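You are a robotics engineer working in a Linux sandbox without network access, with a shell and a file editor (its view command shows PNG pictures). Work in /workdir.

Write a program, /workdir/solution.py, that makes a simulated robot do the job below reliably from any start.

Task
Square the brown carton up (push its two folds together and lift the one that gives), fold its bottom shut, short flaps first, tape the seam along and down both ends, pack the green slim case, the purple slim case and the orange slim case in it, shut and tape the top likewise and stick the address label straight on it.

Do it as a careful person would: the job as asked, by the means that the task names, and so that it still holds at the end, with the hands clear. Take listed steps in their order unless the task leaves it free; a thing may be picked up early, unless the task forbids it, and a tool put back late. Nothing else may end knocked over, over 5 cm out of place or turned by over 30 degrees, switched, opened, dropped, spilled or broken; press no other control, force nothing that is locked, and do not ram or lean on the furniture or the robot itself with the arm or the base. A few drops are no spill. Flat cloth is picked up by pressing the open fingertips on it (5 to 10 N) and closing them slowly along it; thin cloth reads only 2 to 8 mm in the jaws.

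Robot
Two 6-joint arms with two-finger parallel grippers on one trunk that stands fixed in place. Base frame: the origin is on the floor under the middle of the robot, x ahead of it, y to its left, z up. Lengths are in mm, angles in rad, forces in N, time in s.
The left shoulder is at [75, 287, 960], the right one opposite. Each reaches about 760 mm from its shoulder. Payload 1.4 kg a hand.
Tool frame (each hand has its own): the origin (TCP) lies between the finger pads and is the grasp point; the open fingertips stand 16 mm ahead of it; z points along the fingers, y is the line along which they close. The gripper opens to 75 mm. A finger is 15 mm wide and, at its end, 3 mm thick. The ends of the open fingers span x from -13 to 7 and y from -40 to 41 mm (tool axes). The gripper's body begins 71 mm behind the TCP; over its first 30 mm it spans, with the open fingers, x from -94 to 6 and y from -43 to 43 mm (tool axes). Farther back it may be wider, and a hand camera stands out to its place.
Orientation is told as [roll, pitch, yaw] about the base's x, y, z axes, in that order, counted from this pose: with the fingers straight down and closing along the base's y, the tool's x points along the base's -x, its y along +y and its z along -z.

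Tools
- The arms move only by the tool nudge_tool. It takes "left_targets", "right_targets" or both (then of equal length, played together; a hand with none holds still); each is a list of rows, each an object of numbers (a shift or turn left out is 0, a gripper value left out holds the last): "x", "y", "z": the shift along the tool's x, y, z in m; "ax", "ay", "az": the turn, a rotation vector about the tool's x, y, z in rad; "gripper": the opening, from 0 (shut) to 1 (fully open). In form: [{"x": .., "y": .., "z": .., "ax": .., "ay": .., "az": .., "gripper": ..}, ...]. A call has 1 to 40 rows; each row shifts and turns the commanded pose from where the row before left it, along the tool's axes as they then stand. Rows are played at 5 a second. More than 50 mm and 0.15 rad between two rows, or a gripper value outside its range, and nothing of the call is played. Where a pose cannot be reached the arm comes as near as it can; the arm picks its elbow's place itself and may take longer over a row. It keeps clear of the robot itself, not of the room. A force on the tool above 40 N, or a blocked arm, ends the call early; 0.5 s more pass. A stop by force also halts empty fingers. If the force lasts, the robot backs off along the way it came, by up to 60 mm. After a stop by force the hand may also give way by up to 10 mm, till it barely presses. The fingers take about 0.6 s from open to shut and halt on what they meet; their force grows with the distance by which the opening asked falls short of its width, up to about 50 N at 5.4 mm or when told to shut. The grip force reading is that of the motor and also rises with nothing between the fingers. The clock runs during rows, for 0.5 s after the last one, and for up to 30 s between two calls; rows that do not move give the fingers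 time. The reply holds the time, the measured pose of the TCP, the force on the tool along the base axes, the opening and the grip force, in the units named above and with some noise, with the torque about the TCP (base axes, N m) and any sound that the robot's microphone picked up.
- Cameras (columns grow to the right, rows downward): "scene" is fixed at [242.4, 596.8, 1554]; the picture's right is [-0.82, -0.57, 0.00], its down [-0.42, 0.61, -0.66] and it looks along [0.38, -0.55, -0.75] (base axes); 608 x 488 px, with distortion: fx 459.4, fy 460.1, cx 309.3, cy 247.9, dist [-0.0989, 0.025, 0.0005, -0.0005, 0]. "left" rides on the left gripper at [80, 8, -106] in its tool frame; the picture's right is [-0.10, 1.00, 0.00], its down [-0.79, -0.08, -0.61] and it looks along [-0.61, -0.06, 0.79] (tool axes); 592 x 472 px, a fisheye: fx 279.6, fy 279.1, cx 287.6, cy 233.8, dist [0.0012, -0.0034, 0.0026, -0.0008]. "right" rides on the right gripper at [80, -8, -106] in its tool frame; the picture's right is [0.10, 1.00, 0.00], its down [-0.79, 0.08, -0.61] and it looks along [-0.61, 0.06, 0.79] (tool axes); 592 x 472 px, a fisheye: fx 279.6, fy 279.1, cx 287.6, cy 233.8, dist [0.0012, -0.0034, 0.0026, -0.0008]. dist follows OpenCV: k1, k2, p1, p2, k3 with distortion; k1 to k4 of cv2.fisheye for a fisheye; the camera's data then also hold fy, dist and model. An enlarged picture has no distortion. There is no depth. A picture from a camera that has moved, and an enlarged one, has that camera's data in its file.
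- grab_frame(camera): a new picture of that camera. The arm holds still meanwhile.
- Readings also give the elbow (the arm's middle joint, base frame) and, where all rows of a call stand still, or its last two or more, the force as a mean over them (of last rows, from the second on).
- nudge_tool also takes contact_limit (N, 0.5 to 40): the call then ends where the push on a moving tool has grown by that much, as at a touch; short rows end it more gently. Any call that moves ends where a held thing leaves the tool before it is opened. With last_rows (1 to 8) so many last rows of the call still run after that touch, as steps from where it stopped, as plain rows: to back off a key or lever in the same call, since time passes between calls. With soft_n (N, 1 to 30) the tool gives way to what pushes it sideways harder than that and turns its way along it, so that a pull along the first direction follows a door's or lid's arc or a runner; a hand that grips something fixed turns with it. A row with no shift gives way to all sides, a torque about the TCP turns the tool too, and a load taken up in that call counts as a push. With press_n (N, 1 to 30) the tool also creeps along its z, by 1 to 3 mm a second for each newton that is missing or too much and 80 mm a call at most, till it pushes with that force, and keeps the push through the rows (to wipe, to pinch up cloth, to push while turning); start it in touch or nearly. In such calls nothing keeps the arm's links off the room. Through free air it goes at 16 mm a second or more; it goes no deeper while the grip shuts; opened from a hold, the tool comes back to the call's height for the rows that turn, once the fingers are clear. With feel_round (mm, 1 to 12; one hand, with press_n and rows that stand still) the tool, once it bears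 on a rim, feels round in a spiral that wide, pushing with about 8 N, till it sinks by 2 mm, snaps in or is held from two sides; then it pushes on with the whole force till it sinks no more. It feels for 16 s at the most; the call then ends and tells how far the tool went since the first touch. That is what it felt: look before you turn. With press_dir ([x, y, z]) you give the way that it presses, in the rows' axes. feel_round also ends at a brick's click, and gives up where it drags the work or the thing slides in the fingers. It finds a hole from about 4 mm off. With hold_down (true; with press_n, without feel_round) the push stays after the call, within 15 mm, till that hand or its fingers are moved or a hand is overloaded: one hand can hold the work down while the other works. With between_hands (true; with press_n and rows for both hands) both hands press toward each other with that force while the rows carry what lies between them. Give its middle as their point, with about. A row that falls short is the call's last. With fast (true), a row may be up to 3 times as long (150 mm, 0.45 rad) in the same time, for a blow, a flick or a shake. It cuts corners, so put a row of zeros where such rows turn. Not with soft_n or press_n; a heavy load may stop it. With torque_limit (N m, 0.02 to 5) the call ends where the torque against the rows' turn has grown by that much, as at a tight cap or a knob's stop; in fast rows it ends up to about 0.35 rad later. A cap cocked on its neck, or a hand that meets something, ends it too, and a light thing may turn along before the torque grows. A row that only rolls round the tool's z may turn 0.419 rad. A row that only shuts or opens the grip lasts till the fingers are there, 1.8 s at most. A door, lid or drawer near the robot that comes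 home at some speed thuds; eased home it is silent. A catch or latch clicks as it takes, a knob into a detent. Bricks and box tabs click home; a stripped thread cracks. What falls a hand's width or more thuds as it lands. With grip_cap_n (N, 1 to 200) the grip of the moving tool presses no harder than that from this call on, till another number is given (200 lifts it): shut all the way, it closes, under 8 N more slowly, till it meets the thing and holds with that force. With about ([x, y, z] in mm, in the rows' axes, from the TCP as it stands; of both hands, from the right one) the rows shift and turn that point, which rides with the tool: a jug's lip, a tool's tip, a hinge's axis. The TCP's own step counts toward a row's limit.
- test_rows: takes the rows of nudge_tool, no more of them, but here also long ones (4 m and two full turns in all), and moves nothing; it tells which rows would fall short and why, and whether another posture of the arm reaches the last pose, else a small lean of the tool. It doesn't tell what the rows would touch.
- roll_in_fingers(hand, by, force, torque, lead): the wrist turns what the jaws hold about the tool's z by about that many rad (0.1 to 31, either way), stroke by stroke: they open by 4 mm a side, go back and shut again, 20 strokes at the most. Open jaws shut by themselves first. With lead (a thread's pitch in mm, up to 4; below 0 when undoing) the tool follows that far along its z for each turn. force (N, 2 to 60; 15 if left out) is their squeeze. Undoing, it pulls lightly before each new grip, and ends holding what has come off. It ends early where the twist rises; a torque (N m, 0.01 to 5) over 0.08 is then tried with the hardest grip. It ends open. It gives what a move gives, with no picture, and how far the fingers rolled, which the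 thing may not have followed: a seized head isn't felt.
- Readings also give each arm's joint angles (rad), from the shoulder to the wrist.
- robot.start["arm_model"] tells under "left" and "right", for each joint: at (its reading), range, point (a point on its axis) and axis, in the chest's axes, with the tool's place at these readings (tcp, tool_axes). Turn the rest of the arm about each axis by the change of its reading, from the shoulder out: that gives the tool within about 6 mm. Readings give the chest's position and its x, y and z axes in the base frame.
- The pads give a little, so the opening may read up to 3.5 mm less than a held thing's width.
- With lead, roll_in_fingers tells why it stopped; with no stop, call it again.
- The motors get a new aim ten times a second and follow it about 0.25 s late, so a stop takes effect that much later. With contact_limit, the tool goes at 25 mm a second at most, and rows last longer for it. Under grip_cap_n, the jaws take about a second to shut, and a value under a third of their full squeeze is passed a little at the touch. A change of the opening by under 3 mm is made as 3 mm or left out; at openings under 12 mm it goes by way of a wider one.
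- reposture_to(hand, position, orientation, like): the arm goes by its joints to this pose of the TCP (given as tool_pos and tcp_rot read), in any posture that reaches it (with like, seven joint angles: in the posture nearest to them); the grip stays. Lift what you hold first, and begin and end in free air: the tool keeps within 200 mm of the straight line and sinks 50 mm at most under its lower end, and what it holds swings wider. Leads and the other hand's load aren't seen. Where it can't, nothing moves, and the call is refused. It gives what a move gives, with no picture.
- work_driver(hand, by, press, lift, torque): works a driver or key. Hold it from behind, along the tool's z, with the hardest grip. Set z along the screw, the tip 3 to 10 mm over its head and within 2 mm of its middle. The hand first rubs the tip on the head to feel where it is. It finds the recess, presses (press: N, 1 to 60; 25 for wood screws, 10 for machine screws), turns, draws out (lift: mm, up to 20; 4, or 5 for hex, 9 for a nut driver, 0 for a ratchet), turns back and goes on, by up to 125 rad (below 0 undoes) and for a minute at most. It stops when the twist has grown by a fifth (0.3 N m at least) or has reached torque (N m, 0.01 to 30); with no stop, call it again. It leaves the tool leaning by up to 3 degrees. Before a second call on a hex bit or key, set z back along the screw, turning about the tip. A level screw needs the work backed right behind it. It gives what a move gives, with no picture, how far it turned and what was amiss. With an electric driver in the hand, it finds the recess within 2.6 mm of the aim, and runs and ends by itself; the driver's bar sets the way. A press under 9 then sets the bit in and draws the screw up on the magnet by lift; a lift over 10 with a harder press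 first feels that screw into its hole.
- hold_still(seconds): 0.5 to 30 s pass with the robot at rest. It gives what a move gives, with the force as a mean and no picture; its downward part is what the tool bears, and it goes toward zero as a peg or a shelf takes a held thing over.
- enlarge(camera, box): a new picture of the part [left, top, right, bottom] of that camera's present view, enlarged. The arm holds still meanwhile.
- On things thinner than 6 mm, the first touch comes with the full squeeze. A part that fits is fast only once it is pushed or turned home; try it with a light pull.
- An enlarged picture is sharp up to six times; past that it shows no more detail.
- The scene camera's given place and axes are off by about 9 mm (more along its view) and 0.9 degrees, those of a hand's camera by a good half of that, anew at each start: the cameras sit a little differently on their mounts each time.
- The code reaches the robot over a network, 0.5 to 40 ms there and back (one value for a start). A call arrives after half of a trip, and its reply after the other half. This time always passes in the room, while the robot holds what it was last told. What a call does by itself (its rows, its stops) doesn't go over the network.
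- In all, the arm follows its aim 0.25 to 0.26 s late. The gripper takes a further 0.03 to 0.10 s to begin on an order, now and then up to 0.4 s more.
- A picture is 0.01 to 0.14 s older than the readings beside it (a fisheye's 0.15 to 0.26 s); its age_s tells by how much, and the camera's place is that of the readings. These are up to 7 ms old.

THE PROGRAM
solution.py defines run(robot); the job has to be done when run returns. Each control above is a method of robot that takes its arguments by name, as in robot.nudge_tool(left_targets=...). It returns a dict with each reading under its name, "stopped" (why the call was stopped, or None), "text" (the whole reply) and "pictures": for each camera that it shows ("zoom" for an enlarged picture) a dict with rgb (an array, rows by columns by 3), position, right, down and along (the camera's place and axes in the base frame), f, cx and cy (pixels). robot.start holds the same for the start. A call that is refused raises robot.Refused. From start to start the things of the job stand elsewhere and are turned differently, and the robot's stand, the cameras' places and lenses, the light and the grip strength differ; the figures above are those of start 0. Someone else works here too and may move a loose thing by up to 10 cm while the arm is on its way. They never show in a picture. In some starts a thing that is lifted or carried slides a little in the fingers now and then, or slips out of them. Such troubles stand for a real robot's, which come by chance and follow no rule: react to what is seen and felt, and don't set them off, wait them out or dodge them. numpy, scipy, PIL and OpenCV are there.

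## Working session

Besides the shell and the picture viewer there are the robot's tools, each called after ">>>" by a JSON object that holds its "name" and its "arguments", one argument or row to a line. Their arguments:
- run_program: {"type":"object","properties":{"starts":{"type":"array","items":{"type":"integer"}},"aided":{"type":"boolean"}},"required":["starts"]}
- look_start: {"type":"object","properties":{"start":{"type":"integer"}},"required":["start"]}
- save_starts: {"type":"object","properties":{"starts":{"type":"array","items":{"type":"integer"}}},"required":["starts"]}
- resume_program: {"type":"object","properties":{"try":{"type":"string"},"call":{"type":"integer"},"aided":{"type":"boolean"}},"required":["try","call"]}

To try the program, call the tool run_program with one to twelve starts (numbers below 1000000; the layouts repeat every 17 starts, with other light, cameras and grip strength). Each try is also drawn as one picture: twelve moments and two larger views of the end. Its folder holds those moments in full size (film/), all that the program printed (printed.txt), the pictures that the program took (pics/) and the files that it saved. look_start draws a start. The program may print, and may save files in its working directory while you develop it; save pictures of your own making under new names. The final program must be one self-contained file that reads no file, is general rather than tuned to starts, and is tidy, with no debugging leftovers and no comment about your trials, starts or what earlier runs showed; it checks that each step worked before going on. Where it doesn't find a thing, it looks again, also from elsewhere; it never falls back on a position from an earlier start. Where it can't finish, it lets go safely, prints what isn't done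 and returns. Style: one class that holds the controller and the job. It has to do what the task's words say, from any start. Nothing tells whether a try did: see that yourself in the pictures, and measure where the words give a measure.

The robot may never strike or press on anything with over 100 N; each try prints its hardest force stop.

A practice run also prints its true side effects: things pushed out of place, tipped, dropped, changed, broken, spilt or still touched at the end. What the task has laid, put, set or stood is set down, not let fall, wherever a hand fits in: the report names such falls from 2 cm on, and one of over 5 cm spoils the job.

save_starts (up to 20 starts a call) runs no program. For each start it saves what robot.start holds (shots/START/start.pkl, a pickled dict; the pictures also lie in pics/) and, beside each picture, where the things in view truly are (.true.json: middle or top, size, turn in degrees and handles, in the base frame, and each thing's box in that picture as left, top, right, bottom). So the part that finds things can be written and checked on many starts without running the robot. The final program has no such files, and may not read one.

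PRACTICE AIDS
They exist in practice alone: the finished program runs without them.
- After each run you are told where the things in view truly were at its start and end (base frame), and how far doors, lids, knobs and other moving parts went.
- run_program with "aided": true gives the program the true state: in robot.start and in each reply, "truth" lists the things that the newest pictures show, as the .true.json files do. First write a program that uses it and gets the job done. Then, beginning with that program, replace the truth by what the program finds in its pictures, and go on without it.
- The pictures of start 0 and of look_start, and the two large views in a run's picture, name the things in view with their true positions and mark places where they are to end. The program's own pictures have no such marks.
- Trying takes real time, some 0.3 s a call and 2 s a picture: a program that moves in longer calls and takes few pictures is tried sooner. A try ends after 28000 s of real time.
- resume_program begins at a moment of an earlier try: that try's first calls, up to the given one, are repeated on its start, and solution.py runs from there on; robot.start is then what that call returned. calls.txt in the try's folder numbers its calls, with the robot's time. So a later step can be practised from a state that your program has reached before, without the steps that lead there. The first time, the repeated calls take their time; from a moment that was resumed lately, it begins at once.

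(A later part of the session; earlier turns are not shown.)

```bash
cd /workdir; cat src/90_pack.py src/91_label.py src/92_job.py; cat dev/h.py dev/sol_full.py
```

```text
    # ---- Turning the carton over and packing it ----

    def turn_over(self):
        """Pinches the long walls under the carton's centre of weight and lifts, so that it swings onto its bottom."""
        pinched = self.pinched
        first = self.come_to(lambda: self.find_carton(SHUT)[[0, 1, 3]], lambda found: pinched(found, -16, 200, 55))
        last = self.packing
        self.together(pinched(first, -16, 102, 30), pinched(first, -16, 102, 10))
        self.settle(*HANDS, within=2.5)
        self.together(pinched(first, -16, 102, 0, 2), pinched(first, -16, 102, 0, 9), step=5)
        self.require(abs(length(self.point('left') - self.point('right')) - 180) < 12, 'the fingertips missed the walls')
        for height in (130, 160, 190):
            self.together(pinched(first, -16, height, 0, 9), step=8, rest=2)
            self.require(length(self.point('left') - self.point('right')) > 168, 'the fingertips slid off the walls')
        self.together(pinched((first + last) / 2, -22, 190, 0, 9), pinched(last, -30, 180, 0, 9), step=8, swing=3, rest=4)
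        self.together(*(pinched(last, along, height, 0, 9) for along, height in ((-30, 135), (-8, 112), (16, 84))), step=6)
        self.together(pinched(last, 16, 86, 0, 1), pinched(last, 16, 95, 35), pinched(last, 0, 210, 60), step=15)
        self.park(*HANDS)
        self.places['carton'] = vec(*last[:2], self.table + 52.3, last[2], 90, 0, 0, 0, 0)

    def tape_is_up(self):
        return np.median(self.see_tape(np.r_[self.box()[0][:2], self.table + 189])[1]) > .25

    def set_upright(self):
        """Turns the carton onto its taped bottom, from whichever side it stands or lies on."""
        if not self.lies_open(90):
            self.places['carton'][[2, 4]] = self.table + 136.5, 0
            self.find_carton(SHUT)
            if self.tape_is_up():
                self.turn_over()
        if self.lies_open(90):
            self.stand_up()
        self.places['carton'][[2, 4]] = self.table + 52.3, 90
        self.find_carton(OPEN)
        self.require(not self.tape_is_up(), 'the carton did not turn over')

    def on_case(self, place, height=0., grip=None, along=22, least=0):
        """The right hand on a lying case, leaned toward its shoulder no more than it has to be."""
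        middle, ahead, _ = axes_of(place)
        middle[2] = self.table + 16 + height
        back = unit((60 - middle[0], -300 - middle[1], 0))
        ahead *= np.sign(ahead @ (.6 * back - Y))
        return self.roomiest('right', [Aim(middle + along * ahead, leaned(ahead, lean * back), TIP, grip=grip)
                                       for lean in range(least, 46, 2)], .05)

    def is_at_hand(self, place):
        """Whether the upright hand reaches a case here, clear of the label's feeder and of the carton being packed."""
        aim, carton = self.on_case(place, 0, 68), vec(*self.packing[:2], self.table + 52.3, self.packing[2])
        return aim.R[2, 2] < -cos(7) and self.clearance('right', aim, 'address label', carton=carton) > 6

    def draw_case(self, name):
        """Draws a case by one fingertip toward the right shoulder and past the carton, which makes way if need be."""

        def on_top(place, height=0.):
            return self.on_case(place, 22 + height, 0, 0, 16)

        self.find_carton()
        if min(self.clearance('right', on_top(self.places[name], height), 'carton') for height in (0, 90)) < 10:
            self.bring(self.packing + (0, 90, 0))
        place = self.come_to(lambda: self.find(name), lambda found: {'right': on_top(found, 90)})
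        way = unit((60 - place[0], -300 - place[1] - 3 * max(place[1] + 190 - self.packing[1], 0), 0, 0))
        place = place - 4 * way
        self.go('right', on_top(place, 12))
        self.settle('right', within=3)
        self.touch({'right': on_top(place, -4)}, -UP, 5)
        self.places[name] = place + way * np.clip(self.reach_to(place) - 470, 45, 110)
        goal = on_top(self.places[name], self.point('right')[2] - self.table - 38)
        self.go('right', shifted(goal, force=2 * way[:3] - 5 * UP), step=8)
        self.lift_off('right', by=100 * UP)
        self.park('right')

    @staticmethod
    def reach_to(place):
        return length(place[:2] - (60, -300))

    def in_carton(self, aside, height, grip=None):
        """The right hand's fingertips at this height over the table, its body clear of the carton's flaps."""
        middle, u, v = self.box()
        pitch, ahead = (np.interp(height, (70, 120, 170, 220), column) for column in ((-2, 3, 13, 20), (-7, -2, 8, 8)))
        middle[2] = self.table + height
        lean = np.interp(aside, (-36, -10, 10, 38), (12, 0, 0, -7))
        return self.roomiest('right', [Aim(middle + ahead * u + aside * v, leaned(-u, lean * v - (pitch + more) * u), grip=grip)
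                                       for more in range(0, 16, 2)], .03)

    def take_case(self, name):
        for _ in range(6):
            if self.is_at_hand(self.find(name)):
                break
            self.draw_case(name)
        self.bring(self.packing, 25)
        place = self.come_to(lambda: self.find(name), lambda found: {'right': self.on_case(found, 110, 68)})
        self.require(self.is_at_hand(place), f'the {name} lies out of reach')
        self.go('right', self.on_case(place, 35, 68))
        self.settle('right', within=2)
        self.go('right', self.on_case(place, 0, 68), step=12)
        self.settle('right', within=2.5)
        self.require(self.has_arrived('right'), f'the hand did not get down round the {name}')
        self.grip(['right'], 0, 25)
        self.require(33 < self.opening('right') < 58, f'the hand missed the {name}')
        self.held['right'] = name
        self.go('right', self.on_case(place, 30), self.on_case(place, 90), step=15)

    def put_case_back(self, name):
        place = self.places[name]
        self.go('right', self.on_case(place, 120), by_joints=True)
        self.go('right', self.on_case(place, 25), self.on_case(place, -2), step=10)
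        self.grip(['right'], 68)
        self.go('right', self.on_case(place, 110))

    def put_case(self, name, aside):
        """Lowers the held case to the carton's floor, or else onto the cases that lie there, and lets it go."""
        _, u, v = self.box()
        self.go('right', shifted(self.in_carton(0, 255), -200 * v - 40 * u), by_joints=True)
        self.go('right', self.in_carton(0, 255))
        earlier = self.places['carton']
        if (abs(self.find_carton(cameras=('scene', 'left')) - earlier)[:4] < (8, 8, 1, 3)).all():
            self.places['carton'] = earlier
        for heights in (255, 220, 170), (120, 80):
            self.go('right', *(self.in_carton(aside, height) for height in heights), step=15)
            self.settle('right', within=3)
            self.require(self.has_arrived('right', 10), f'the {name} met the carton')
        for nudge in (0, 5, -5, 10, -10, 0):
            self.go('right', self.in_carton(aside + nudge, 62), self.in_carton(aside + nudge, 40), step=6)
            if self.point('right')[2] < self.table + 51:
                self.go('right', self.in_carton(aside + nudge, 21), step=6)
            if self.point('right')[2] < self.table + 38:
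                break
        self.require(self.point('right')[2] < self.table + 72, f'the {name} did not go into the carton')
        self.held['right'] = None
        self.aim_here('right')
        self.grip(['right'], self.opening('right') + 11 if len(self.packed) < 2 else max(self.opening('right') + 5, 52))
        self.leave_carton()
        self.grip(['right'], 0, 25)
        if self.opening('right') > 20:
            self.held['right'] = name
            raise RuntimeError(f'the {name} stuck in the fingers')

    def leave_carton(self):
        """Takes the right hand up out of the carton, if it is in it."""
        along, aside, _ = self.on_carton('right')
        heights = [height for height in (62, 120, 170, 220) if self.table + height > self.point('right')[2]]
        if abs(along) < 100 and abs(aside) < 75 and heights:
            self.go('right', *(self.in_carton(aside, height, None if self.held['right'] or height < 100 else 0)
                               for height in heights), step=14)

    def look_inside(self):
        """Notes which cases lie on the carton's floor, and how far to the left of its middle."""
        self.go('right', self.in_carton(0, 255, 0), by_joints=True)
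        self.go('right', self.in_carton(0, 225), rest=2)
        shot, (middle, u, v) = self.look('right'), self.box()
        starts = [np.r_[(middle + 15 * u + aside * v)[:2], self.table + 7, self.places['carton'][3]] for aside in (-55, 0, 55)]
        for name in CASES:
            place, quality = max((fit([shot], THINGS[name][0], case_shape, start, (8, 8, 0, 4), 130) for start in starts),
                                 key=lambda found: found[1])
            if quality > .4 and (abs((place[:3] - middle) @ np.c_[u, v]) < (70, 85)).all():
                self.packed[name] = (place[:3] - middle) @ v
        return sorted(self.packed.values())

    def spread_cases(self, aside):
        """Goes down beside the packed cases and opens the fingers in the middle, which pushes the cases to the walls."""
        self.go('right', *(self.in_carton(aside, height, 0) for height in (170, 120, 55)))
        self.settle('right', within=2)
        self.go('right', self.in_carton(aside, 19), step=8)
        self.require(self.point('right')[2] < self.table + 34, 'the fingers found no gap between the cases')
        self.go('right', *(self.in_carton(0, 21, opening) for opening in (20, 35, 48, 56)), rest=4)
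        self.grip(['right'], 45)
        self.leave_carton()

    def pack(self):
        """Lays a case along each long wall and the third one between them."""
        self.bring(self.packing)
        self.find('address label')
        spreads = 0
        for _ in range(7):
            taken = self.look_inside()
            if len(taken) == 3:
                return self.park('right')
            if spreads < 2 and len(taken) == 2 and 62 < taken[1] - taken[0] < 111:
                self.spread_cases(np.mean(taken))
                spreads += 1
            elif spreads < 2 and len(taken) == 1 and abs(taken[0]) < 24:
                self.spread_cases(-36 if taken[0] > 0 else 38)
                spreads += 1
            else:
                name = min(set(CASES) - set(self.packed), key=lambda name: self.reach_to(self.places[name]))
                self.park('right')
                self.take_case(name)
                self.put_case(name, np.mean(taken) if len(taken) == 2 else -36 if taken and taken[0] > 0 else 38)
        raise RuntimeError('the cases did not all go in')

    # ---- Labelling ----

    @staticmethod
    def pinch(p, ahead, pitch, grip=None):
        """The right hand's fingertips at p, one above the other, pointing ahead and down by `pitch`."""
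        z, x = ahead * cos(pitch) - UP * sin(pitch), cross(ahead, UP)
        return Aim(p, np.column_stack([x, cross(z, x), z]), grip=grip)

    def at_feeder(self, back, up, pitch=20, grip=None):
        """The right hand at the end of the label that stands out from its feeder."""
        middle, ahead, _ = axes_of(self.places['address label'])
        middle[2] = self.table + 75 + up
        return self.pinch(middle - (42 + back) * ahead, ahead, pitch, grip)

    def on_label(self, along, aside, height):
        middle, u, v = self.box()
        return Aim(middle + along * u + (43 + aside) * v + (52.5 + height) * UP, leaned(v, 15 * v - 8 * u), grip=0)

    def take_label(self):
        """Pinches the label's free end and peels it off."""
        self.come_to(lambda: self.find('address label'), lambda _: {'right': self.at_feeder(40, 60, 45, 30)})
        self.go('right', self.at_feeder(35, 8, 25))
        self.settle('right', within=2)
        self.go('right', self.at_feeder(0, 0), step=10)
        self.settle('right', within=2)
        self.grip(['right'], 0)
        self.held['right'] = 'address label'
        self.go('right', *(self.at_feeder(*stage) for stage in ((0, 12), (5, 40, 25), (15, 80, 30), (25, 130, 30))), step=8)

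    def put_label_back(self):
        self.go('right', self.at_feeder(0, 130, 30), by_joints=True)
        self.go('right', self.at_feeder(0, 50, 25), self.at_feeder(0, 4), step=8)
        self.grip(['right'], 20)
        self.go('right', self.at_feeder(40, 4), self.at_feeder(40, 130, 45), step=10)

    def label_in_fingers(self):
        """How far the label is shifted and twisted in the fingers."""
        p, R = forward('right', self.joints('right'))

        def see(shots):
            shots = [dict(shot, screens=[]) for shot in shots]
            sits, quality = fit(shots, 'white', lambda *sits: [held_label(*sits) @ R.T + p], ZERO, (4, 4, 3), 110)
            return sits if quality > .55 else None

        sits = self.search(see, ('scene', 'left'))
        if sits is None:
            self.held['right'] = None
            raise RuntimeError('the label is not in the fingers')
        return sits

    def lay_label(self):
        """Lays the label along the seam on the left flap, far end first."""
        aside = along = twist = 0.

        def over_place(back, height, grip=None):
            middle, u, v = self.box()
            aim = self.pinch(middle - (42 + back) * u + 43 * v + (52.5 + height) * UP, u, 30, grip)
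            return aim._replace(R=aim.R @ turn(Y, -twist), at=TIP + (aside, 0, along))

        self.find_carton(SHUT, cameras=('scene', 'left'))
        self.go('right', shifted(over_place(0, 115), -130 * self.box()[2]), over_place(0, 95))
        self.find_carton(cameras=('scene', 'left'))
        aside, along, twist = self.label_in_fingers()
        self.go('right', over_place(-12, 80))
        self.settle('right', within=1.5)
        self.go('right', over_place(-14, 58), over_place(-4, 35), over_place(0, 14), step=8)
        self.go('left', self.on_label(35, 30, 70), by_joints=True)
        self.touch({'left': self.on_label(35, 0, 10)}, -UP, 6)
        self.go('right', over_place(0, 19, 14), rest=4)
        self.held['right'], self.labelled = None, True
        self.go('right', over_place(15, 16), over_place(40, 16), step=6)
        self.go('right', over_place(50, 60), shifted(over_place(30, 120), -120 * self.box()[2]))
        self.lift_off('left')
        self.park('right')

    def press_label(self):
        """Presses the label down all over, from its middle line outward."""
        self.go('left', self.on_label(35, 0, 60), by_joints=True)
        self.touch({'left': self.on_label(35, 0, 10)}, -UP, 6)
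        top = self.on_carton('left')[2]
        self.lift_off('left', by=15 * UP)
        for aside, way in (0, -1), (-26, 1), (26, -1):
            dabs = [self.on_label(way * along, aside, top) for along in (-45, -22, 0, 22, 45)]
            self.go('left', *(shifted(dab, up * UP, force=-force * UP) for dab in dabs
                              for up, force in ((12, 0), (0, 0), (0, 7), (0, 7), (0, 0), (12, 0))), step=12)
        self.retreat('left')
        self.park('left')

    def label_is_on(self):
        """Looks whether the label lies on the carton's top, in line with its edges."""
        shots, carton, (middle, _, v) = self.looks(), self.places['carton'], self.box()
        place, quality = fit(shots, 'white', label_shape, np.r_[middle + 43 * v - 22.5 * UP, carton[3]], (10, 10, 0, 3), 130)
        carton = self.match(standing_shape, [carton], STANDING_STEPS, [dict(shot, screens=label_shape(*place)) for shot in shots])
        if quality < .6 or carton is None:
            return False
        middle, u, v = axes_of(carton)
        return abs(place[3] - carton[3]) < 8 and (abs((place[:3] - middle) @ np.c_[u, v]) < (56, 54)).all()

    def label(self):
        if not self.labelled:
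            self.take_label()
            self.lay_label()
        self.press_label()
        self.require(self.label_is_on(), 'the label does not lie straight on the carton')

    # ---- The job ----

    def let_go(self):
        """Sets down or releases what the hands hold, and takes them clear."""
        self.call('hold_still', seconds=1)
        for hand in HANDS:
            if self.opening(hand) < 12 and self.held[hand] != 'address label':
                self.held[hand] = None
        ways = {hand: [Aim(self.point(hand), self.aim[hand].R, self.aim[hand].at,
                           grip=None if self.held[hand] else self.opening(hand) + 12)] for hand in HANDS}
        upright = self.held['left'] and self.aim['left'].R[2, 0] < -.4
        if self.held['left']:
            rise = np.clip(self.box()[0][2] + 150 - self.point('left', ROLLER)[2], 0, 200 if upright else 40)
            aside = upright * max(110 - self.on_carton('left')[1], 0) * self.box()[2]
            ways['left'] += [shifted(ways['left'][0], by) for by in (rise * UP, rise * UP + aside)]
        self.move(**ways, step=15, rest=4)
        if 'carton' in self.places and tuple(self.places['carton'][4:7]) == (90, 0, 0):
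            self.leave_carton()
        if self.held['left']:
            self.retreat('right')
            self.park('right')
            if upright:
                self.go('left', self.roller(-80, 80, aside=110))
            self.regain_command('left')
            self.lay_gun_down()
        self.retreat('right')
        self.retreat('left')
        self.park('left')
        if self.held['right'] in CASES:
            self.put_case_back(self.held['right'])
        elif self.held['right']:
            self.put_label_back()
        self.held['right'] = None
        self.park('right')

    def attempt(self, step, tries=4):
        """Does a step, and after each trouble lets go and begins it anew. Tells whether it got done."""
        for _ in range(tries):
            try:
                step()
                return True
            except RuntimeError as trouble:
                print(f'Trouble: {trouble}.')
            for _ in range(3):
                try:
                    self.let_go()
                    break
                except RuntimeError as trouble:
                    print(f'Trouble in letting go: {trouble}.')
        return False

    def steps(self):
        return {'calibrating the cameras': self.calibrate, 'finding the things': self.take_stock,
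                'squaring the carton up': self.set_up, 'shutting and taping the bottom': self.seal,
                'turning the carton over': self.set_upright, 'packing the cases': self.pack,
                'shutting and taping the top': self.seal, 'sticking the label on': self.label}

    def run(self):
        undone = self.steps()
        for name, step in self.steps().items():
            if not self.attempt(step):
                break
            del undone[name]
        if self.gun_home is not None and not self.attempt(lambda: self.slide_gun(self.gun_home)):
            undone['putting the tape gun back'] = None
        print('Not done: ' + ', '.join(undone) + '.' if undone else 'The carton is packed, taped and labelled.')


def run(robot):
    CartonJob(robot).run()
"""dev harness: logging, pictures, truth, checkpoints"""
import sys,os,pickle,copy,inspect,time,traceback
sys.path[:0]=['/workdir','/workdir/dev']
_src=''.join(open(f).read() for f in sorted(__import__('glob').glob('/workdir/src/[0-9]*.py')))
open('core_used.py','w').write(_src); sys.path.insert(0,os.getcwd()); sys.dont_write_bytecode=True
from core_used import *
np.set_printoptions(precision=1,suppress=True,linewidth=200)
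def I(v): return str(np.round(np.asarray(v,float)).astype(int).tolist()).replace(' ','')
SKIP=('robot','lf','tf')
class Dev(CartonJob):
    def __init__(s,robot,resume=None):
        s.n=0; s.lf=open('log.txt','w'); s.tf=open('trace.txt','w'); s.truth={}; s.fresh={}
        CartonJob.__init__(s,robot); s.note(robot.start)
        if resume:
            t,c=resume; d=pickle.load(open(f'/workdir/runs/{t}/ck{c}.pk','rb')); s.__dict__.update(d); s.reading.update({k:v for k,v in robot.start.items() if k!='pictures'})
            for f in d.get('extra',{}): pass
    def note(s,r):
        if r.get('truth') is not None:
            s.fresh={t['name']:t for t in r['truth']}; s.truth.update(s.fresh)
    def log(s,*a): print(*a,file=s.lf,flush=True); print('==',*a,file=s.tf,flush=True)
    def ck(s,tag=''):
        pickle.dump({k:v for k,v in s.__dict__.items() if k not in SKIP},open(f'ck{s.n}.pk','wb')); s.log('CK',s.n,tag,'t%.0f'%s.reading['clock'])
    def call(s,control,**k):
        r=CartonJob.call(s,control,**k); s.n+=1; s.note(r)
        if control=='nudge_tool' and s.held['left']:
            o=[]
            for h in HANDS:
                (p,R),(p2,R2)=forward(h,s.sent[h]),forward(h,s.motors(h)); o+=[I(p-p2),'%.0f %.2f'%(length(p-p2),length(rotvec(R@R2.T))),'F',s.reading[h+'_force'],'%.1f'%length(vec(*s.reading[h+'_force']))]
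            print('      lag',s.n,len(k.get('left_targets',[])),*o,'STOP' if r['stopped'] else '',file=s.tf)
        for l in r['text'].split('\n'):
            if not l.startswith(('clock','stops so','left_','right_','chest','left joints','right joints')) and l.strip() and control!='grab_frame': (s.log if not l.startswith('heard') else lambda *a:print(*a,file=s.tf))('  #%d>>'%s.n,l[:170])
        return r
    def where(s):
        return '<'.join(f'{f.function}:{f.lineno}' for f in inspect.stack(0)[2:6] if f.function not in('go','together','move','grip','run','<module>','look','where'))[:60]
    def move(s,left=None,right=None,**k):
        try: CartonJob.move(s,left,right,**k)
        finally:
            for h,w in zip(HANDS,(left,right)):
                if w:
                    a=s.aim[h]; R=forward(h,s.joints(h))[1]
                    print(f"#{s.n} t{s.reading['clock']:.0f} {s.where()} {h[0]} p{I(s.point(h))} e{I(s.point(h)-a.p)} r{I(np.degrees(rotvec(R@a.R.T)))} F{I(s.push(h))} g{s.opening(h):.0f} m{s.slack(h,a):.2f}",file=s.tf,flush=True)
    def look(s,camera,name=None):
        shot=CartonJob.look(s,camera); nm=f'p{s.n:03d}_{name or camera}'
        if not getattr(s,'nopics',0):
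            cv2.imwrite(nm+'.png',shot['rgb'][:,:,::-1]); pickle.dump(dict(shot,truth=s.fresh,where=s.where()),open(nm+'.pkl','wb'))
        return shot
    def T(s,name=''): return s.truth[('brown carton '+name).strip()]
    def flaps(s,end='bottom'): return ' '.join('%s%.0f'%(n[0],s.truth.get(f'brown carton {n} {end} flap',{'now':-99})['now']) for n in('left','right','front','back'))+' sq%.0f'%s.T('left wall')['now']
    def spot(s,name,shots,near=None):
        p=CartonJob.spot(s,name,shots,near); tn={'flat carton':'brown carton','tape gun':'red tape gun'}.get(name,name.replace(' case',' slim case')); t=s.truth.get(tn); o=''
        if t and p is not None:
            c=vec(*t['centre']); yaw=t['yaw']
            if name=='flat carton': c=c+turn(UP,yaw)@vec(85,0,0)
            if name=='tape gun': c=c+turn(UP,yaw)@vec(-91,-16,0)
            if name in('flat carton','address label'): yaw+=90
            o='d'+I([*(p[:2]-c[:2]),(p[3]-yaw+90)%180-90])
        print('spot',name,None if p is None else I(p),o,'q%.2f'%QL[-1],file=s.tf if p is not None else s.lf,flush=True); return p
    def match(s,shape,g,*a,**k):
        p=CartonJob.match(s,shape,g,*a,**k); print('follow#%d'%s.n,shape.__name__,None if p is None else I(p),'q',np.round(QL[-len(g):],2).tolist(),'l',np.round(LL[-len(g):],2).tolist(),s.tru(),file=s.tf if p is not None or 'lies_open' in s.where() else s.lf,flush=True); return p
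    def tru(s):
        try:
            f,k,l,r=(vec(*s.T(n)['centre']) for n in('','back wall','left wall','right wall')); c=(f+k+l+r)/4; v=f-k; v*=np.sign(v[1])
            return 'TRUE '+I([*c,heading(v)-90])+' B '+s.flaps()+' T '+s.flaps('top')[:-5]
        except KeyError: return 'TRUE ?'
import core_used as _C
QL=[0];LL=[0]; _fit,_lo=_C.fit,_C.leftover
def _f(*a,**k):
    r=_fit(*a,**k); QL.append(float(r[1])); return r
def _l(*a,**k):
    r=_lo(*a,**k); LL.append(float(r)); return r
_C.fit,_C.leftover=_f,_l
def steps(s,*names):
    for n in names:
        getattr(s,n)(); s.ck(n+' '+s.tru())
def go(robot,fn,resume=None,cls=Dev):
    s=cls(robot,resume)
    try: fn(s)
    except Exception as e: s.log('EXC',repr(e),[f'{f.name}:{f.lineno}' for f in traceback.extract_tb(e.__traceback__)[1:]]); print('EXC',repr(e)[:150])
def auto(robot,plan,redo=0,cls=Dev):
    """plan: list of step names or callables; a resumed run goes on after the step of its checkpoint"""
    import glob
    res=None
    if robot.start['clock']>1:
        c=[]
        for f in sorted(glob.glob('/workdir/runs/*/ck*.pk'))[::-1][:400]:
            try: d=pickle.load(open(f,'rb')); r=d['reading']
            except Exception: continue
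            c.append((abs(r['clock']-robot.start['clock'])/10+sum(length(vec(*r[h+'_tool_pos'])-robot.start[h+'_tool_pos']) for h in HANDS),len(c),f,d['n']))
        e,_,f,n=min(c); res=f.split('/')[-2],n
    def main(s):
        if res: s.log('resumed',res,'%.2f'%e)
        k=plan.count(0)
        for i,st in list(enumerate(plan))[k:]:
            s.nopics=st=='calibrate'
            if isinstance(st,str): n,*a=st.split(':'); getattr(s,n)(*a)
            else: st(s)
            s.stage=i+1; s.ck((st if isinstance(st,str) else st.__name__)+' '+s.tru())
    go(robot,main,res,cls)
def _fo(s,hand,flap,a,b,_f=CartonJob.fold_on):
    try: _f(s,hand,flap,a,b)
    finally:
        if s.truth: s.note(s.call('grab_frame',camera='scene')); print('   ',flap,b,'tw',s.twists[flap],s.tru(),file=s.tf)
Dev.fold_on=_fo
def _ro(s,aim,n,f,_f=CartonJob.roll):
    k=len(s.sounds); r=_f(s,aim,n,f); c,u,v=s.box(); B=np.c_[u,v,UP]
    snd=[x[7:] for x in s.sounds[k:]]
    print('    roll',I((s.point('left')-c-52.5*UP)@B),I(s.push('left')@B),I((s.point('right')-c-52.5*UP)@B),snd,troller(s) if s.truth and DEEP[0] and (n[2]<.5 or s.on_carton('left')[0]>80) else '',file=s.tf); return r
DEEP=[0]
def troller(s):
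    s.note(s.call('grab_frame',camera='scene')); t=s.fresh.get('red tape gun')
    if not t or 'centre' not in t: return '?'
    try:
        z=forward('left',s.joints('left'))[1][:,2]; a=unit(vec(*t['centre'])-t['handles'][0]); b=unit(cross(z,a)); x=a*cos(9.7)+b*sin(9.7); y=cross(z,x); p=vec(*t['centre'])+141.5*x+50.5*y
        f,k,l,r=(vec(*s.T(n)['centre']) for n in('','back wall','left wall','right wall')); c=(f+k+l+r)/4; v=unit(f-k); v*=np.sign(v[1]); u=unit(l-r); u*=np.sign(u[0]); w=cross(u,v)
        return 'T'+I((p-c-52.5*w)@np.c_[u,v,w])+' tilt%.0f'%np.degrees(u[2])
    except Exception as e: return repr(e)
Dev.roll=_ro
def inhand(s):
    if not s.truth: return
    s.looks(('scene','left')); t=s.fresh.get('red tape gun')
    if t:
        p,R=forward('left',s.joints('left')); s.log('gun centre',I((vec(*t['centre'])-p)@R),'(45,-16,0) handle',[I((vec(*h)-p)@R) for h in t.get('handles',[])],'(-46,0,0) w',s.opening('left'))
def unfold(s,shot,name):
    m,u,v=s.box(); top=m+52.5*UP; o=[]
    for c,a,hl in((top-113.5*u-50*UP,UP,50),(top,u,114),(top+113.5*u-50*UP,-UP,50)):
        g=plane(c,a,v,hl,88,1); o.append(np.dstack([sample(shot,shot['rgb'][:,:,k].astype(np.float32),g) for k in(2,1,0)]))
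    cv2.imwrite(name+'.png',np.hstack(o).astype(np.uint8))
def chk(s):
    s.find_carton((90,90,90,90)); m,u,v=s.box(); top=m+52.5*UP
    unfold(s,s.look('scene'),'u0')
    a=Aim(top+135*u+100*v+20*UP,leaned(u+.5*v,10*v)); s.go('left',shifted(a,60*UP),by_joints=True); s.go('left',a,rest=2); unfold(s,s.look('left'),'u1'); s.retreat('left'); s.park('left')
    a=Aim(top-125*u-100*v+20*UP,leaned(-u-.5*v,-10*v)); s.go('right',shifted(a,60*UP),by_joints=True); s.go('right',a,rest=2); unfold(s,s.look('right'),'u2'); s.retreat('right'); s.park('right')

def _cg(s,_f=CartonJob.check_gun):
    try: _f(s)
    finally: print('    gun',np.round(s.roller_at-ROLLER,1),'q%.2f'%QL[-1],file=s.tf)
Dev.check_gun=_cg

def _w(name,ck=True):
    f=getattr(Dev,name)
    def g(s,*a,**k):
        s.nopics=name=='calibrate'
        try: r=f(s,*a,**k)
        except RuntimeError as e:
            if not getattr(e,'seen',0): e.seen=1; s.log('ERR #%d'%s.n,e,[f'{x.name}:{x.lineno}' for x in traceback.extract_tb(e.__traceback__)[1:] if x.name not in('g','require')],s.tru())
            raise
        if ck: s.ck(name+('' if r is None else '='+str(r))+' '+s.tru())
        else: print('--',name,r,file=s.tf)
        return r
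    setattr(Dev,name,g)
for _n in 'calibrate set_up seal set_upright pack label let_go'.split(): _w(_n)
for _n in 'take_stock drag_flat square stand_up carry shove draw_case slide_gun fold_short_flaps hold_seam tape_near_end tape_seam tape_far_end lay_gun_down check_tape turn_over look_inside take_case put_case take_label lay_label label_is_on tape_is_up'.split(): _w(_n,False)
def full(robot,first=0,pre=None,last=99):
    """the whole job, or from step `first` of a resumed run"""
    def job(s):
        if pre: pre(s)
        st=s.steps(); s.steps=lambda:dict(list(st.items())[first:last]); 
        try: s.run()
        finally: del s.steps
    auto(robot,[job] if not first else [0,job])
SKIP=SKIP+('steps',)
import sys; sys.path.insert(0,'/workdir/dev')
from h import *
DEEP[0]=1
def run(robot):
    full(robot)
```

```bash
cd /workdir; cat runs/113_start43/log.txt | cut -c1-220 | head -70; grep -n "settle" runs/113_start43/trace.txt | cut -c1-150 | awk 'NR>20 && NR<90'
```

```text
CK 59 calibrate TRUE [480,80,747,-28] B l0 r-0 f0 b0 sq2 T l0 r-0 f0 b t94
spot address label None  q0.45
CK 145 set_up TRUE [463,75,876,9] B l-0 r0 f-1 b-1 sq86 T l0 r1 f-0 b1 t270
ERR #163 the hand did not get down round the handle of the tape gun ['slide_gun:1289', 'take_gun:1275'] TRUE [463,75,876,9] B l-0 r0 f-1 b-1 sq86 T l0 r1 f-0 b1
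CK 171 let_go TRUE [463,75,876,9] B l-0 r0 f-1 b-1 sq86 T l0 r1 f-0 b1 t302
CK 458 seal TRUE [398,71,876,29] B l90 r90 f90 b90 sq90 T l0 r1 f0 b1 t680
CK 528 set_upright TRUE [382,24,793,-1] B l90 r90 f90 b90 sq90 T l0 r1 f0 b1 t751
ERR #655 the orange case lies out of reach ['take_case:1586'] TRUE [398,27,792,1] B l90 r90 f90 b90 sq90 T l-1 r-1 f-1 b-1
CK 663 let_go TRUE [398,27,792,1] B l90 r90 f90 b90 sq90 T l-1 r-1 f-1 b-1 t928
ERR #687 the orange case lies out of reach ['take_case:1586'] TRUE [398,27,792,1] B l90 r90 f90 b90 sq90 T l-1 r-1 f-1 b-1
CK 695 let_go TRUE [398,27,792,1] B l90 r90 f90 b90 sq90 T l-1 r-1 f-1 b-1 t960
CK 753 pack TRUE [398,27,792,1] B l90 r90 f90 b90 sq90 T l-2 r-2 f-1 b-1 t1027
CK 1006 seal TRUE [394,61,792,27] B l90 r90 f90 b90 sq90 T l90 r90 f90 b90 t1361
spot address label None  q0.50
spot address label None  q0.49
ERR #1048 the label is not in the fingers ['lay_label:1747', 'label_in_fingers:1732'] TRUE [394,61,792,27] B l90 r90 f90 b90 sq90 T l90 r90 f90 b90
CK 1056 let_go TRUE [394,61,792,27] B l90 r90 f90 b90 sq90 T l90 r90 f90 b90 t1425
CK 1111 label TRUE [393,62,792,27] B l90 r90 f90 b90 sq90 T l90 r90 f90 b90 t1525
CK 1135 job TRUE [393,62,792,27] B l90 r90 f90 b90 sq90 T l90 r90 f90 b90 t1560
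164:#192 t328 settle:743<slide_gun:1292<g:143<turn_gun:1308 l p[395,359,764] e[4,4,2] r[1,-1,0] F[0,-1,-1] g22 m0.51
165:#193 t329 settle:743<slide_gun:1292<g:143<turn_gun:1308 l p[395,358,764] e[3,3,2] r[1,-1,0] F[0,-1,-1] g22 m0.51
183:#217 t360 settle:743<carry:1137<g:143<bring:1118 r p[406,-29,1002] e[-1,-3,-4] r[-1,1,0] F[0,0,1] g3 m0.78
184:#218 t360 settle:743<carry:1137<g:143<bring:1118 r p[405,-28,1002] e[-2,-2,-3] r[-1,0,0] F[0,0,0] g3 m0.78
185:#219 t361 settle:743<carry:1137<g:143<bring:1118 l p[336,140,1005] e[-2,4,0] r[1,0,1] F[0,-1,0] g3 m0.49
186:#219 t361 settle:743<carry:1137<g:143<bring:1118 r p[405,-28,1002] e[-2,-2,-3] r[0,0,0] F[0,0,1] g3 m0.78
187:#220 t362 settle:743<carry:1137<g:143<bring:1118 l p[337,140,1006] e[-2,4,1] r[1,0,0] F[1,-1,-1] g3 m0.49
188:#220 t362 settle:743<carry:1137<g:143<bring:1118 r p[406,-27,1005] e[-2,-1,-1] r[0,0,0] F[0,0,0] g3 m0.78
204:#236 t384 settle:743<fold:1200<fold_short_flaps:1220<g:143 l p[507,132,1004] e[1,-2,-2] r[0,0,0] F[-1,0,1] g0 m0.18
258:#298 t473 settle:743<fold:1200<fold_last_flap:1239<seal:1485 r p[338,180,1005] e[0,0,-4] r[0,0,0] F[0,-1,1] g0 m0.15
259:#299 t474 settle:743<fold:1200<fold_last_flap:1239<seal:1485 r p[337,179,1007] e[0,-1,-2] r[0,0,0] F[0,0,0] g0 m0.15
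287:#331 t519 settle:743<take_gun:1272<fetch_gun:1311<seal:1487 l p[391,380,792] e[0,0,-2] r[0,0,0] F[0,0,1] g60 m0.59
288:#332 t520 settle:743<take_gun:1272<fetch_gun:1311<seal:1487 l p[389,379,792] e[-2,-1,-3] r[0,0,0] F[0,0,2] g60 m0.59
289:#333 t521 settle:743<take_gun:1272<fetch_gun:1311<seal:1487 l p[388,379,793] e[-3,-1,-2] r[0,1,0] F[0,0,1] g60 m0.59
290:#334 t522 settle:743<take_gun:1272<fetch_gun:1311<seal:1487 l p[393,381,796] e[2,1,1] r[0,0,0] F[0,0,0] g60 m0.59
301:#341 t537 settle:743<tape_near_end:1390<g:143<seal:1488 l p[255,2,871] e[0,2,1] r[0,0,0] F[2,-3,-3] g22 m0.31
336:#357 t556 settle:743<tape_seam:1400<g:143<seal:1489 l p[309,29,945] e[0,2,0] r[1,0,0] F[1,-1,-1] g22 m0.60
441:#393 t599 settle:743<tape_far_end:1432<g:143<seal:1490 l p[523,122,889] e[-1,0,1] r[0,0,0] F[0,0,0] g22 m0.15
548:#491 t706 settle:743<turn_over:1503<g:143<set_upright:1524 l p[324,149,834] e[1,0,-3] r[0,0,1] F[-2,2,3] g0 m0.31
549:#491 t706 settle:743<turn_over:1503<g:143<set_upright:1524 r p[414,-29,836] e[-2,0,-1] r[0,0,0] F[0,0,0] g0 m0.50
550:#492 t707 settle:743<turn_over:1503<g:143<set_upright:1524 l p[326,148,839] e[2,0,2] r[0,0,0] F[0,0,-1] g0 m0.31
551:#493 t708 settle:743<turn_over:1503<g:143<set_upright:1524 l p[321,147,835] e[-2,-1,-2] r[0,0,-1] F[-1,2,2] g0 m0.31
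552:#494 t709 settle:743<turn_over:1503<g:143<set_upright:1524 l p[322,148,835] e[-2,-1,-1] r[0,0,-1] F[0,1,1] g0 m0.31
597:#542 t766 settle:743<carry:1137<g:143<bring:1118 l p[370,105,920] e[0,5,-1] r[1,0,1] F[0,-1,0] g3 m0.48
598:#542 t766 settle:743<carry:1137<g:143<bring:1118 r p[370,-73,920] e[0,-3,-2] r[-1,0,0] F[0,0,1] g3 m0.48
599:#543 t767 settle:743<carry:1137<g:143<bring:1118 l p[370,105,920] e[0,5,-1] r[1,0,1] F[0,-1,0] g3 m0.48
600:#543 t767 settle:743<carry:1137<g:143<bring:1118 r p[370,-74,920] e[0,-3,-2] r[-1,0,0] F[0,0,0] g3 m0.48
601:#544 t768 settle:743<carry:1137<g:143<bring:1118 l p[370,105,921] e[0,5,-1] r[1,0,1] F[0,-1,0] g3 m0.48
602:#544 t768 settle:743<carry:1137<g:143<bring:1118 r p[369,-73,920] e[-1,-3,-2] r[-1,0,0] F[0,0,0] g3 m0.48
603:#545 t769 settle:743<carry:1137<g:143<bring:1118 l p[370,105,919] e[0,6,-3] r[1,0,0] F[-1,-1,1] g3 m0.48
604:#545 t769 settle:743<carry:1137<g:143<bring:1118 r p[370,-73,920] e[0,-2,-1] r[-1,0,0] F[0,0,0] g3 m0.48
628:#578 t804 settle:743<take_case:1588<g:143<pack:1681 r p[331,-273,786] e[0,0,0] r[0,0,0] F[0,0,0] g68 m0.65
638:#588 t823 settle:743<put_case:1614<g:143<pack:1682 r p[376,55,816] e[-1,0,1] r[0,0,0] F[0,0,0] g52 m0.46
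664:#622 t870 settle:743<put_case:1614<g:143<pack:1682 r p[377,-21,814] e[-2,-1,-1] r[0,1,0] F[0,0,0] g51 m0.22
675:#632 t888 settle:743<spread_cases:1656<pack:1673<g:143 r p[376,25,792] e[2,3,3] r[1,0,0] F[0,0,-1] g0 m0.42
676:#633 t889 settle:743<spread_cases:1656<pack:1673<g:143 r p[372,23,790] e[-1,0,0] r[0,0,0] F[0,0,0] g0 m0.42
733:#729 t986 settle:743<take_case:1588<g:143<pack:1681 r p[564,-252,784] e[-2,0,-2] r[0,0,0] F[0,0,0] g68 m0.21
734:#730 t987 settle:743<take_case:1588<g:143<pack:1681 r p[565,-252,786] e[-1,0,0] r[0,0,0] F[0,0,0] g68 m0.21
736:#732 t989 settle:743<take_case:1590<g:143<pack:1681 r p[563,-254,743] e[-3,-2,-7] r[-1,1,0] F[0,0,2] g68 m0.28
737:#733 t990 settle:743<take_case:1590<g:143<pack:1681 r p[568,-252,753] e[2,1,2] r[0,0,0] F[0,0,0] g68 m0.28
738:#734 t991 settle:743<take_case:1590<g:143<pack:1681 r p[560,-253,742] e[-6,-1,-9] r[0,1,0] F[0,0,2] g68 m0.28
739:#735 t992 settle:743<take_case:1590<g:143<pack:1681 r p[560,-253,742] e[-6,0,-9] r[0,1,0] F[0,0,2] g68 m0.28
773:#773 t1045 settle:743<carry:1137<g:143<bring:1118 l p[332,142,918] e[-5,2,-3] r[0,1,0] F[1,0,1] g3 m0.48
774:#773 t1045 settle:743<carry:1137<g:143<bring:1118 r p[403,-23,917] e[-2,-1,-5] r[0,1,0] F[0,0,1] g3 m0.48
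775:#774 t1046 settle:743<carry:1137<g:143<bring:1118 l p[334,142,920] e[-3,3,-1] r[1,0,1] F[0,0,0] g3 m0.48
776:#774 t1046 settle:743<carry:1137<g:143<bring:1118 r p[407,-23,919] e[1,-2,-2] r[0,0,0] F[-1,0,1] g3 m0.48
777:#775 t1047 settle:743<carry:1137<g:143<bring:1118 l p[334,142,921] e[-3,3,-1] r[1,0,0] F[1,0,0] g3 m0.48
778:#775 t1047 settle:743<carry:1137<g:143<bring:1118 r p[406,-23,919] e[0,-1,-2] r[0,0,0] F[-1,0,1] g3 m0.48
779:#776 t1048 settle:743<carry:1137<g:143<bring:1118 l p[336,143,921] e[-1,3,0] r[1,0,0] F[0,0,0] g3 m0.48
795:#792 t1070 settle:743<fold:1200<fold_short_flaps:1220<g:143 l p[511,133,922] e[1,2,0] r[0,0,0] F[0,0,0] g0 m0.19
849:#854 t1158 settle:743<fold:1200<fold_last_flap:1239<seal:1485 r p[337,167,925] e[3,0,1] r[0,-1,0] F[0,0,0] g0 m0.23
877:#886 t1203 settle:743<take_gun:1272<fetch_gun:1311<seal:1487 l p[385,380,793] e[-1,-1,-2] r[0,0,0] F[0,0,1] g60 m0.59
878:#887 t1204 settle:743<take_gun:1272<fetch_gun:1311<seal:1487 l p[386,380,795] e[0,-1,0] r[0,0,0] F[0,0,0] g60 m0.59
889:#894 t1219 settle:743<tape_near_end:1390<g:143<seal:1488 l p[247,-8,791] e[2,-5,4] r[-1,0,0] F[-2,4,3] g22 m0.05
891:#895 t1220 settle:743<tape_near_end:1390<g:143<seal:1488 l p[247,-7,792] e[2,-4,5] r[-1,0,0] F[1,-2,-2] g22 m0.05
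893:#896 t1221 settle:743<tape_near_end:1390<g:143<seal:1488 l p[246,-4,791] e[1,-1,4] r[0,0,0] F[5,-7,-8] g22 m0.05
895:#897 t1223 settle:743<tape_near_end:1390<g:143<seal:1488 l p[248,-8,792] e[3,-5,5] r[-1,-1,0] F[-2,3,2] g22 m0.05
931:#913 t1242 settle:743<tape_seam:1400<g:143<seal:1489 l p[300,21,864] e[0,-1,2] r[0,0,0] F[0,0,-1] g22 m0.31
1030:#946 t1283 settle:743<tape_far_end:1432<g:143<seal:1490 l p[517,111,805] e[-1,1,1] r[0,1,0] F[0,0,0] g22 m0.15
1125:#1022 t1380 settle:743<take_label:1707<g:143<label:1785 r p[634,-197,820] e[-2,-1,2] r[0,0,0] F[1,0,-1] g30 m0.56
1126:#1023 t1380 settle:743<take_label:1707<g:143<label:1785 r p[634,-196,816] e[-2,0,-2] r[0,0,0] F[1,0,0] g30 m0.56
1127:#1024 t1382 settle:743<take_label:1707<g:143<label:1785 r p[635,-195,815] e[-1,1,-2] r[0,0,0] F[0,0,0] g30 m0.56
1128:#1025 t1382 settle:743<take_label:1707<g:143<label:1785 r p[638,-193,819] e[3,3,1] r[1,0,1] F[-1,0,0] g30 m0.56
1130:#1027 t1385 settle:743<take_label:1709<g:143<label:1785 r p[672,-207,818] e[4,2,9] r[0,-2,1] F[0,0,-1] g30 m0.57
1131:#1028 t1386 settle:743<take_label:1709<g:143<label:1785 r p[671,-207,818] e[3,2,9] r[1,-2,0] F[0,0,-1] g30 m0.57
1132:#1029 t1387 settle:743<take_label:1709<g:143<label:1785 r p[672,-208,819] e[4,1,9] r[1,-2,0] F[0,0,-1] g30 m0.57
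1133:#1030 t1388 settle:743<take_label:1709<g:143<label:1785 r p[672,-207,819] e[4,2,9] r[0,-2,0] F[0,0,-1] g30 m0.57
1157:#1065 t1433 settle:743<take_label:1707<g:143<label:1785 r p[635,-195,819] e[-2,0,2] r[0,0,0] F[1,0,-1] g30 m0.55
1158:#1066 t1434 settle:743<take_label:1707<g:143<label:1785 r p[638,-194,819] e[1,1,1] r[0,0,0] F[0,0,0] g30 m0.55
```

```bash
cd /workdir/dev; cat fd.py | head -80; cat e.py
```

```text
"""whole job, dry, with true places: prints aims with little slack and near misses of things"""
from fake import *
import json,collections
def places(k):
    T={t['name']:t for f in('scene','left','right') for t in json.load(open(f'/workdir/shots/{k}/pics/000_{f}.true.json'))['things']}; P={}
    for name in THINGS:
        t=T.get({'flat carton':'brown carton','tape gun':'red tape gun'}.get(name,name.replace(' case',' slim case')))
        if not t: P[name]=vec(*GUN[k][:2],740,GUN[k][2]); continue
        c=vec(*t['centre']); yaw=t['yaw']
        if name=='flat carton': c=c+turn(UP,yaw)@vec(85,0,0)
        if name=='tape gun': c=c+turn(UP,yaw)@vec(-91,-16,0)
        if name in('flat carton','address label'): yaw+=90
        P[name]=vec(*c[:2],740,yaw)
    return P
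GUN=collections.defaultdict(lambda:(450,430,15))
try: GUN.update(pickle.load(open('/workdir/dev/guns.pk','rb')))
except FileNotFoundError: pass
class F(Dev):
    def looks(s,*a): return []
    def follow(s,shape,g,*a,**k): return vec(*g[0])
    def match(s,*a): return None
    def find(s,name,*a,**k): return s.places[name]
    def calibrate(s): s.park(*HANDS)
    def settle(s,*a,**k): pass
    def require(s,*a): pass
    def check_gun(s): pass
    def push(s,h): return vec(.1,.1,.1)
    def lag_for(s,*a): return np.zeros(6)
    def command_for(s,h,q,aim):
        s.wanted[h]=q; m=s.slack(h,Aim(*forward(h,q),ZERO)); w=s.spot_()
        e=length(forward(h,q)[0]+forward(h,q)[1]@aim.at-aim.p) if not s.bj else 0
        s.cnt+=1
        if m<-.005 or e>3: s.bad[w,h[0],'slack']=min(s.bad.get((w,h[0],'slack'),9),round(m*200-e))
        if s.cnt%2:
          a=Aim(*forward(h,q),ZERO,grip=s.opening(h))
          for n in('address label','tape gun')+CASES:
            if n in s.packed or (n[-4:] in w.replace('take_case','case').replace('draw_case','case')) or (n=='tape gun' and (s.held['left'] or 'gun' in w)) or s.held['right']==n or (n[0]=='a' and 'label' in w): continue
            if length(a.p-s.places[n][:3])>330: continue
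            c=s.clearance(h,a,n)
            if c<3: s.bad[w,h[0],n[:3]]=min(s.bad.get((w,h[0],n[:3]),9),round(c))
          if s.bj and 'carton' in s.places and s.cnt>3:
            pl=s.places['carton']; pts=[np.vstack([(p+p[:,None]).reshape(-1,3)/2 for p in robot_parts(h,q,s.opening(h))+([g@a.R.T+a.p for g in HELD["tape gun"]] if h=='left' and s.held[h] else [])+([block((-99,55),(-26,26),(-6,32))@a.R.T+a.p] if s.held[h] in CASES else [])])][0]
            L=(pts-pl[:3])@turn(UP,pl[3]); c=np.maximum(vec(-114,-89,-137)-L,L-vec(114,89,55 if min(pl[7:])>70 else 137 if min(pl[5:7])<40 or min(pl[7:])<20 else 110)).max(1).min()
            if c<15: s.bad[w,h[0],'BOX']=min(s.bad.get((w,h[0],'BOX'),99),round(c))
        return np.clip(q-flex(h,q,np.zeros(6)),LOW+.003,HIGH-.003)
    def spot_(s):
        f=sys._getframe(2)
        while f.f_code.co_name in('park','leg','move','go','together','grip','touch','come_to','lift_off','roll','_ro','lay','<genexpr>','grip_flaps'): f=f.f_back
        return f'{f.f_code.co_name}:{f.f_lineno}'
    def move(s,*a,**k): s.bj=k.get('by_joints'); CartonJob.move(s,*a,**k)
    def touch(s,aims,way,force,search=24):
        def d(a): return 7 if not way[2] else a.p[2]-(s.box()[0][2]+52.5) if 'carton' in s.places and a.p[2]>820 and a.at[0]<99 else 0
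        s.move(**{h:shifted(a,way*d(a)) for h,a in aims.items()})
    def lay(s,n,f,*st):
        for x in st: s.roll(s.roller(*x),n,f)
    def roll(s,aim,n,f): s.move(aim); return True
    def find_carton(s,*flaps,**k):
        if len(flaps)>2: flaps=[OPEN]
        return Dev.find_carton(s,*flaps,**k)
    def check_tape(s):
        s.look=lambda c:None; C=sys.modules['core_used']; C.tape_shown=lambda *a:[np.ones(9)]*3; return CartonJob.check_tape(s)
    def label_in_fingers(s): return ZERO
    def tape_is_up(s): return True
    def put_case(s,n,a): Dev.put_case(s,n,a); s.packed[n]=a
    def look_inside(s): s.go('right',s.in_carton(0,255,0),by_joints=True); s.go('right',s.in_carton(0,225)); return sorted(s.packed.values())
    def label_is_on(s): return True
    def ck(s,*a): pass
    def tru(s): return ''
def one(k,upto=99):
    s=F(Fake(k)); s.nopics=1; s.bad={}; s.cnt=0; s.places=places(k); sys.modules['core_used'].fit=lambda *a:(ZERO,1)
    for n,st in list(s.steps().items())[:upto]: st()
    s.slide_gun(s.gun_home)
    return f"{k} work{I(s.work)} "+' '.join(f'{w}/{h}/{n}={v}' for (w,h,n),v in s.bad.items())
if __name__=='__main__':
    from multiprocessing import Pool
    with Pool(os.cpu_count()) as p:
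        for o in p.imap(one,[int(a) for a in sys.argv[1:]]): print(o)
import re,glob
def sub(p,*pairs):
    p='/workdir/src/'+p; s=open(p).read()
    for a,b in zip(pairs[::2],pairs[1::2]):
        if isinstance(a,tuple):
            i=s.index(a[0]); j=s.index(a[1],i) if a[1] else len(s); s=s[:i]+b+s[j:]
        else:
            assert a in s,(p,a[:70]); s=s.replace(a,b)
    open(p,'w').write(s)
```

```bash
cd /workdir; dev/T 113_start43 1015 1035 | cut -c1-170;  dev/T 113_start43 150 163 | cut -c1-170; dev/T 113_start43 1062 1072 | cut -c1-170; ls runs/113_start43/ | grep -E "p10[0-4]"
```

```text
#1015 search l p[223,462,1037] e[-1,0,2] r[0,0,1] F[2,1,-2] g0 m0.44
#1015 search r p[272,-253,1033] e[-1,0,-2] r[0,1,0] F[0,0,1] g0 m0.32
#1016 search l p[226,461,1011] e[1,-1,2] r[1,0,0] F[1,1,-1] g0 m0.44
#1016 search r p[271,-252,1012] e[-2,0,2] r[0,0,0] F[1,0,-1] g0 m0.36
#1017 come_to r p[627,-189,870] e[-1,2,1] r[0,0,0] F[0,0,0] g30 m0.74
spot address label [707,-225,731,-22] d[-20,-10,-1] q0.53
#1021 take_label r p[632,-195,815] e[-3,1,-3] r[0,1,0] F[2,0,0] g30 m0.56
#1026 take_label r p[672,-209,821] e[4,0,11] r[1,-1,0] F[0,0,-1] g30 m0.57
#1031 take_label r p[666,-209,804] e[-2,1,-6] r[0,1,0] F[0,0,1] g0 m0.57
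#1032 take_label r p[640,-201,925] e[-5,-1,-15] r[0,2,0] F[0,0,2] g0 m0.62
-- take_label None
follow#1034 standing [377,54,787,26,90,90,90,90,90] q [0.96] l [0.0] TRUE [394,61,792,27] B l90 r90 f90 b90 sq90 T l90 r90 f90 b90
#1035 lay_label r p[318,74,932] e[-2,0,-3] r[0,0,0] F[1,0,0] g0 m0.60
follow#1037 standing [377,56,787,26,90,90,90,90,90] q [0.96] l [0.0] TRUE [394,61,792,27] B l90 r90 f90 b90 sq90 T l90 r90 f90 b90
#151 come_to l p[525,414,867] e[2,-5,-3] r[1,-3,-1] F[0,1,1] g60 m-0.26
spot tape gun [508,412,727,16] d[-4,-7,0] q0.94
#154 take_gun l p[527,415,796] e[0,-2,1] r[1,0,0] F[0,0,0] g60 m0.01
#159 take_gun l p[513,415,751] e[-14,-3,-9] r[-1,4,0] F[2,0,2] g60 m0.11
== ERR #163 the hand did not get down round the handle of the tape gun ['slide_gun:1289', 'take_gun:1275'] TRUE [463,75,876,9] B l-0 r0 f-1 b-1 sq86 T
#1064 take_label r p[634,-194,816] e[-2,0,-2] r[0,1,0] F[1,0,0] g30 m0.55
#1067 take_label r p[668,-209,808] e[-1,0,-2] r[0,0,0] F[0,0,0] g30 m0.55
#1069 take_label r p[671,-208,811] e[2,1,1] r[0,0,1] F[-1,0,0] g0 m0.55
#1070 take_label r p[646,-198,928] e[0,0,-11] r[0,1,0] F[-2,0,2] g0 m0.61
-- take_label None
follow#1072 standing [377,56,787,26,90,90,90,90,90] q [0.97] l [0.0] TRUE [394,61,792,27] B l90 r90 f90 b90 sq90 T l90 r90 f90 b90
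p1000_scene.pkl
p1000_scene.png
p1002_left.pkl
p1002_left.png
p1003_right.pkl
p1003_right.png
p1004_scene.pkl
p1004_scene.png
p1007_left.pkl
p1007_left.png
p1008_right.pkl
p1008_right.png
p1009_scene.pkl
p1009_scene.png
p1012_left.pkl
p1012_left.png
p1013_right.pkl
p1013_right.png
p1014_scene.pkl
p1014_scene.png
p1018_left.pkl
p1018_left.png
p1019_right.pkl
p1019_right.png
p1020_scene.pkl
p1020_scene.png
p1033_scene.pkl
p1033_scene.png
p1034_left.pkl
p1034_left.png
p1036_scene.pkl
p1036_scene.png
p1037_left.pkl
p1037_left.png
p1038_scene.pkl
p1038_scene.png
p1039_left.pkl
p1039_left.png
p1042_scene.pkl
p1042_scene.png
p1043_left.pkl
p1043_left.png
p1045_scene.pkl
p1045_scene.png
p1046_left.pkl
p1046_left.png
```

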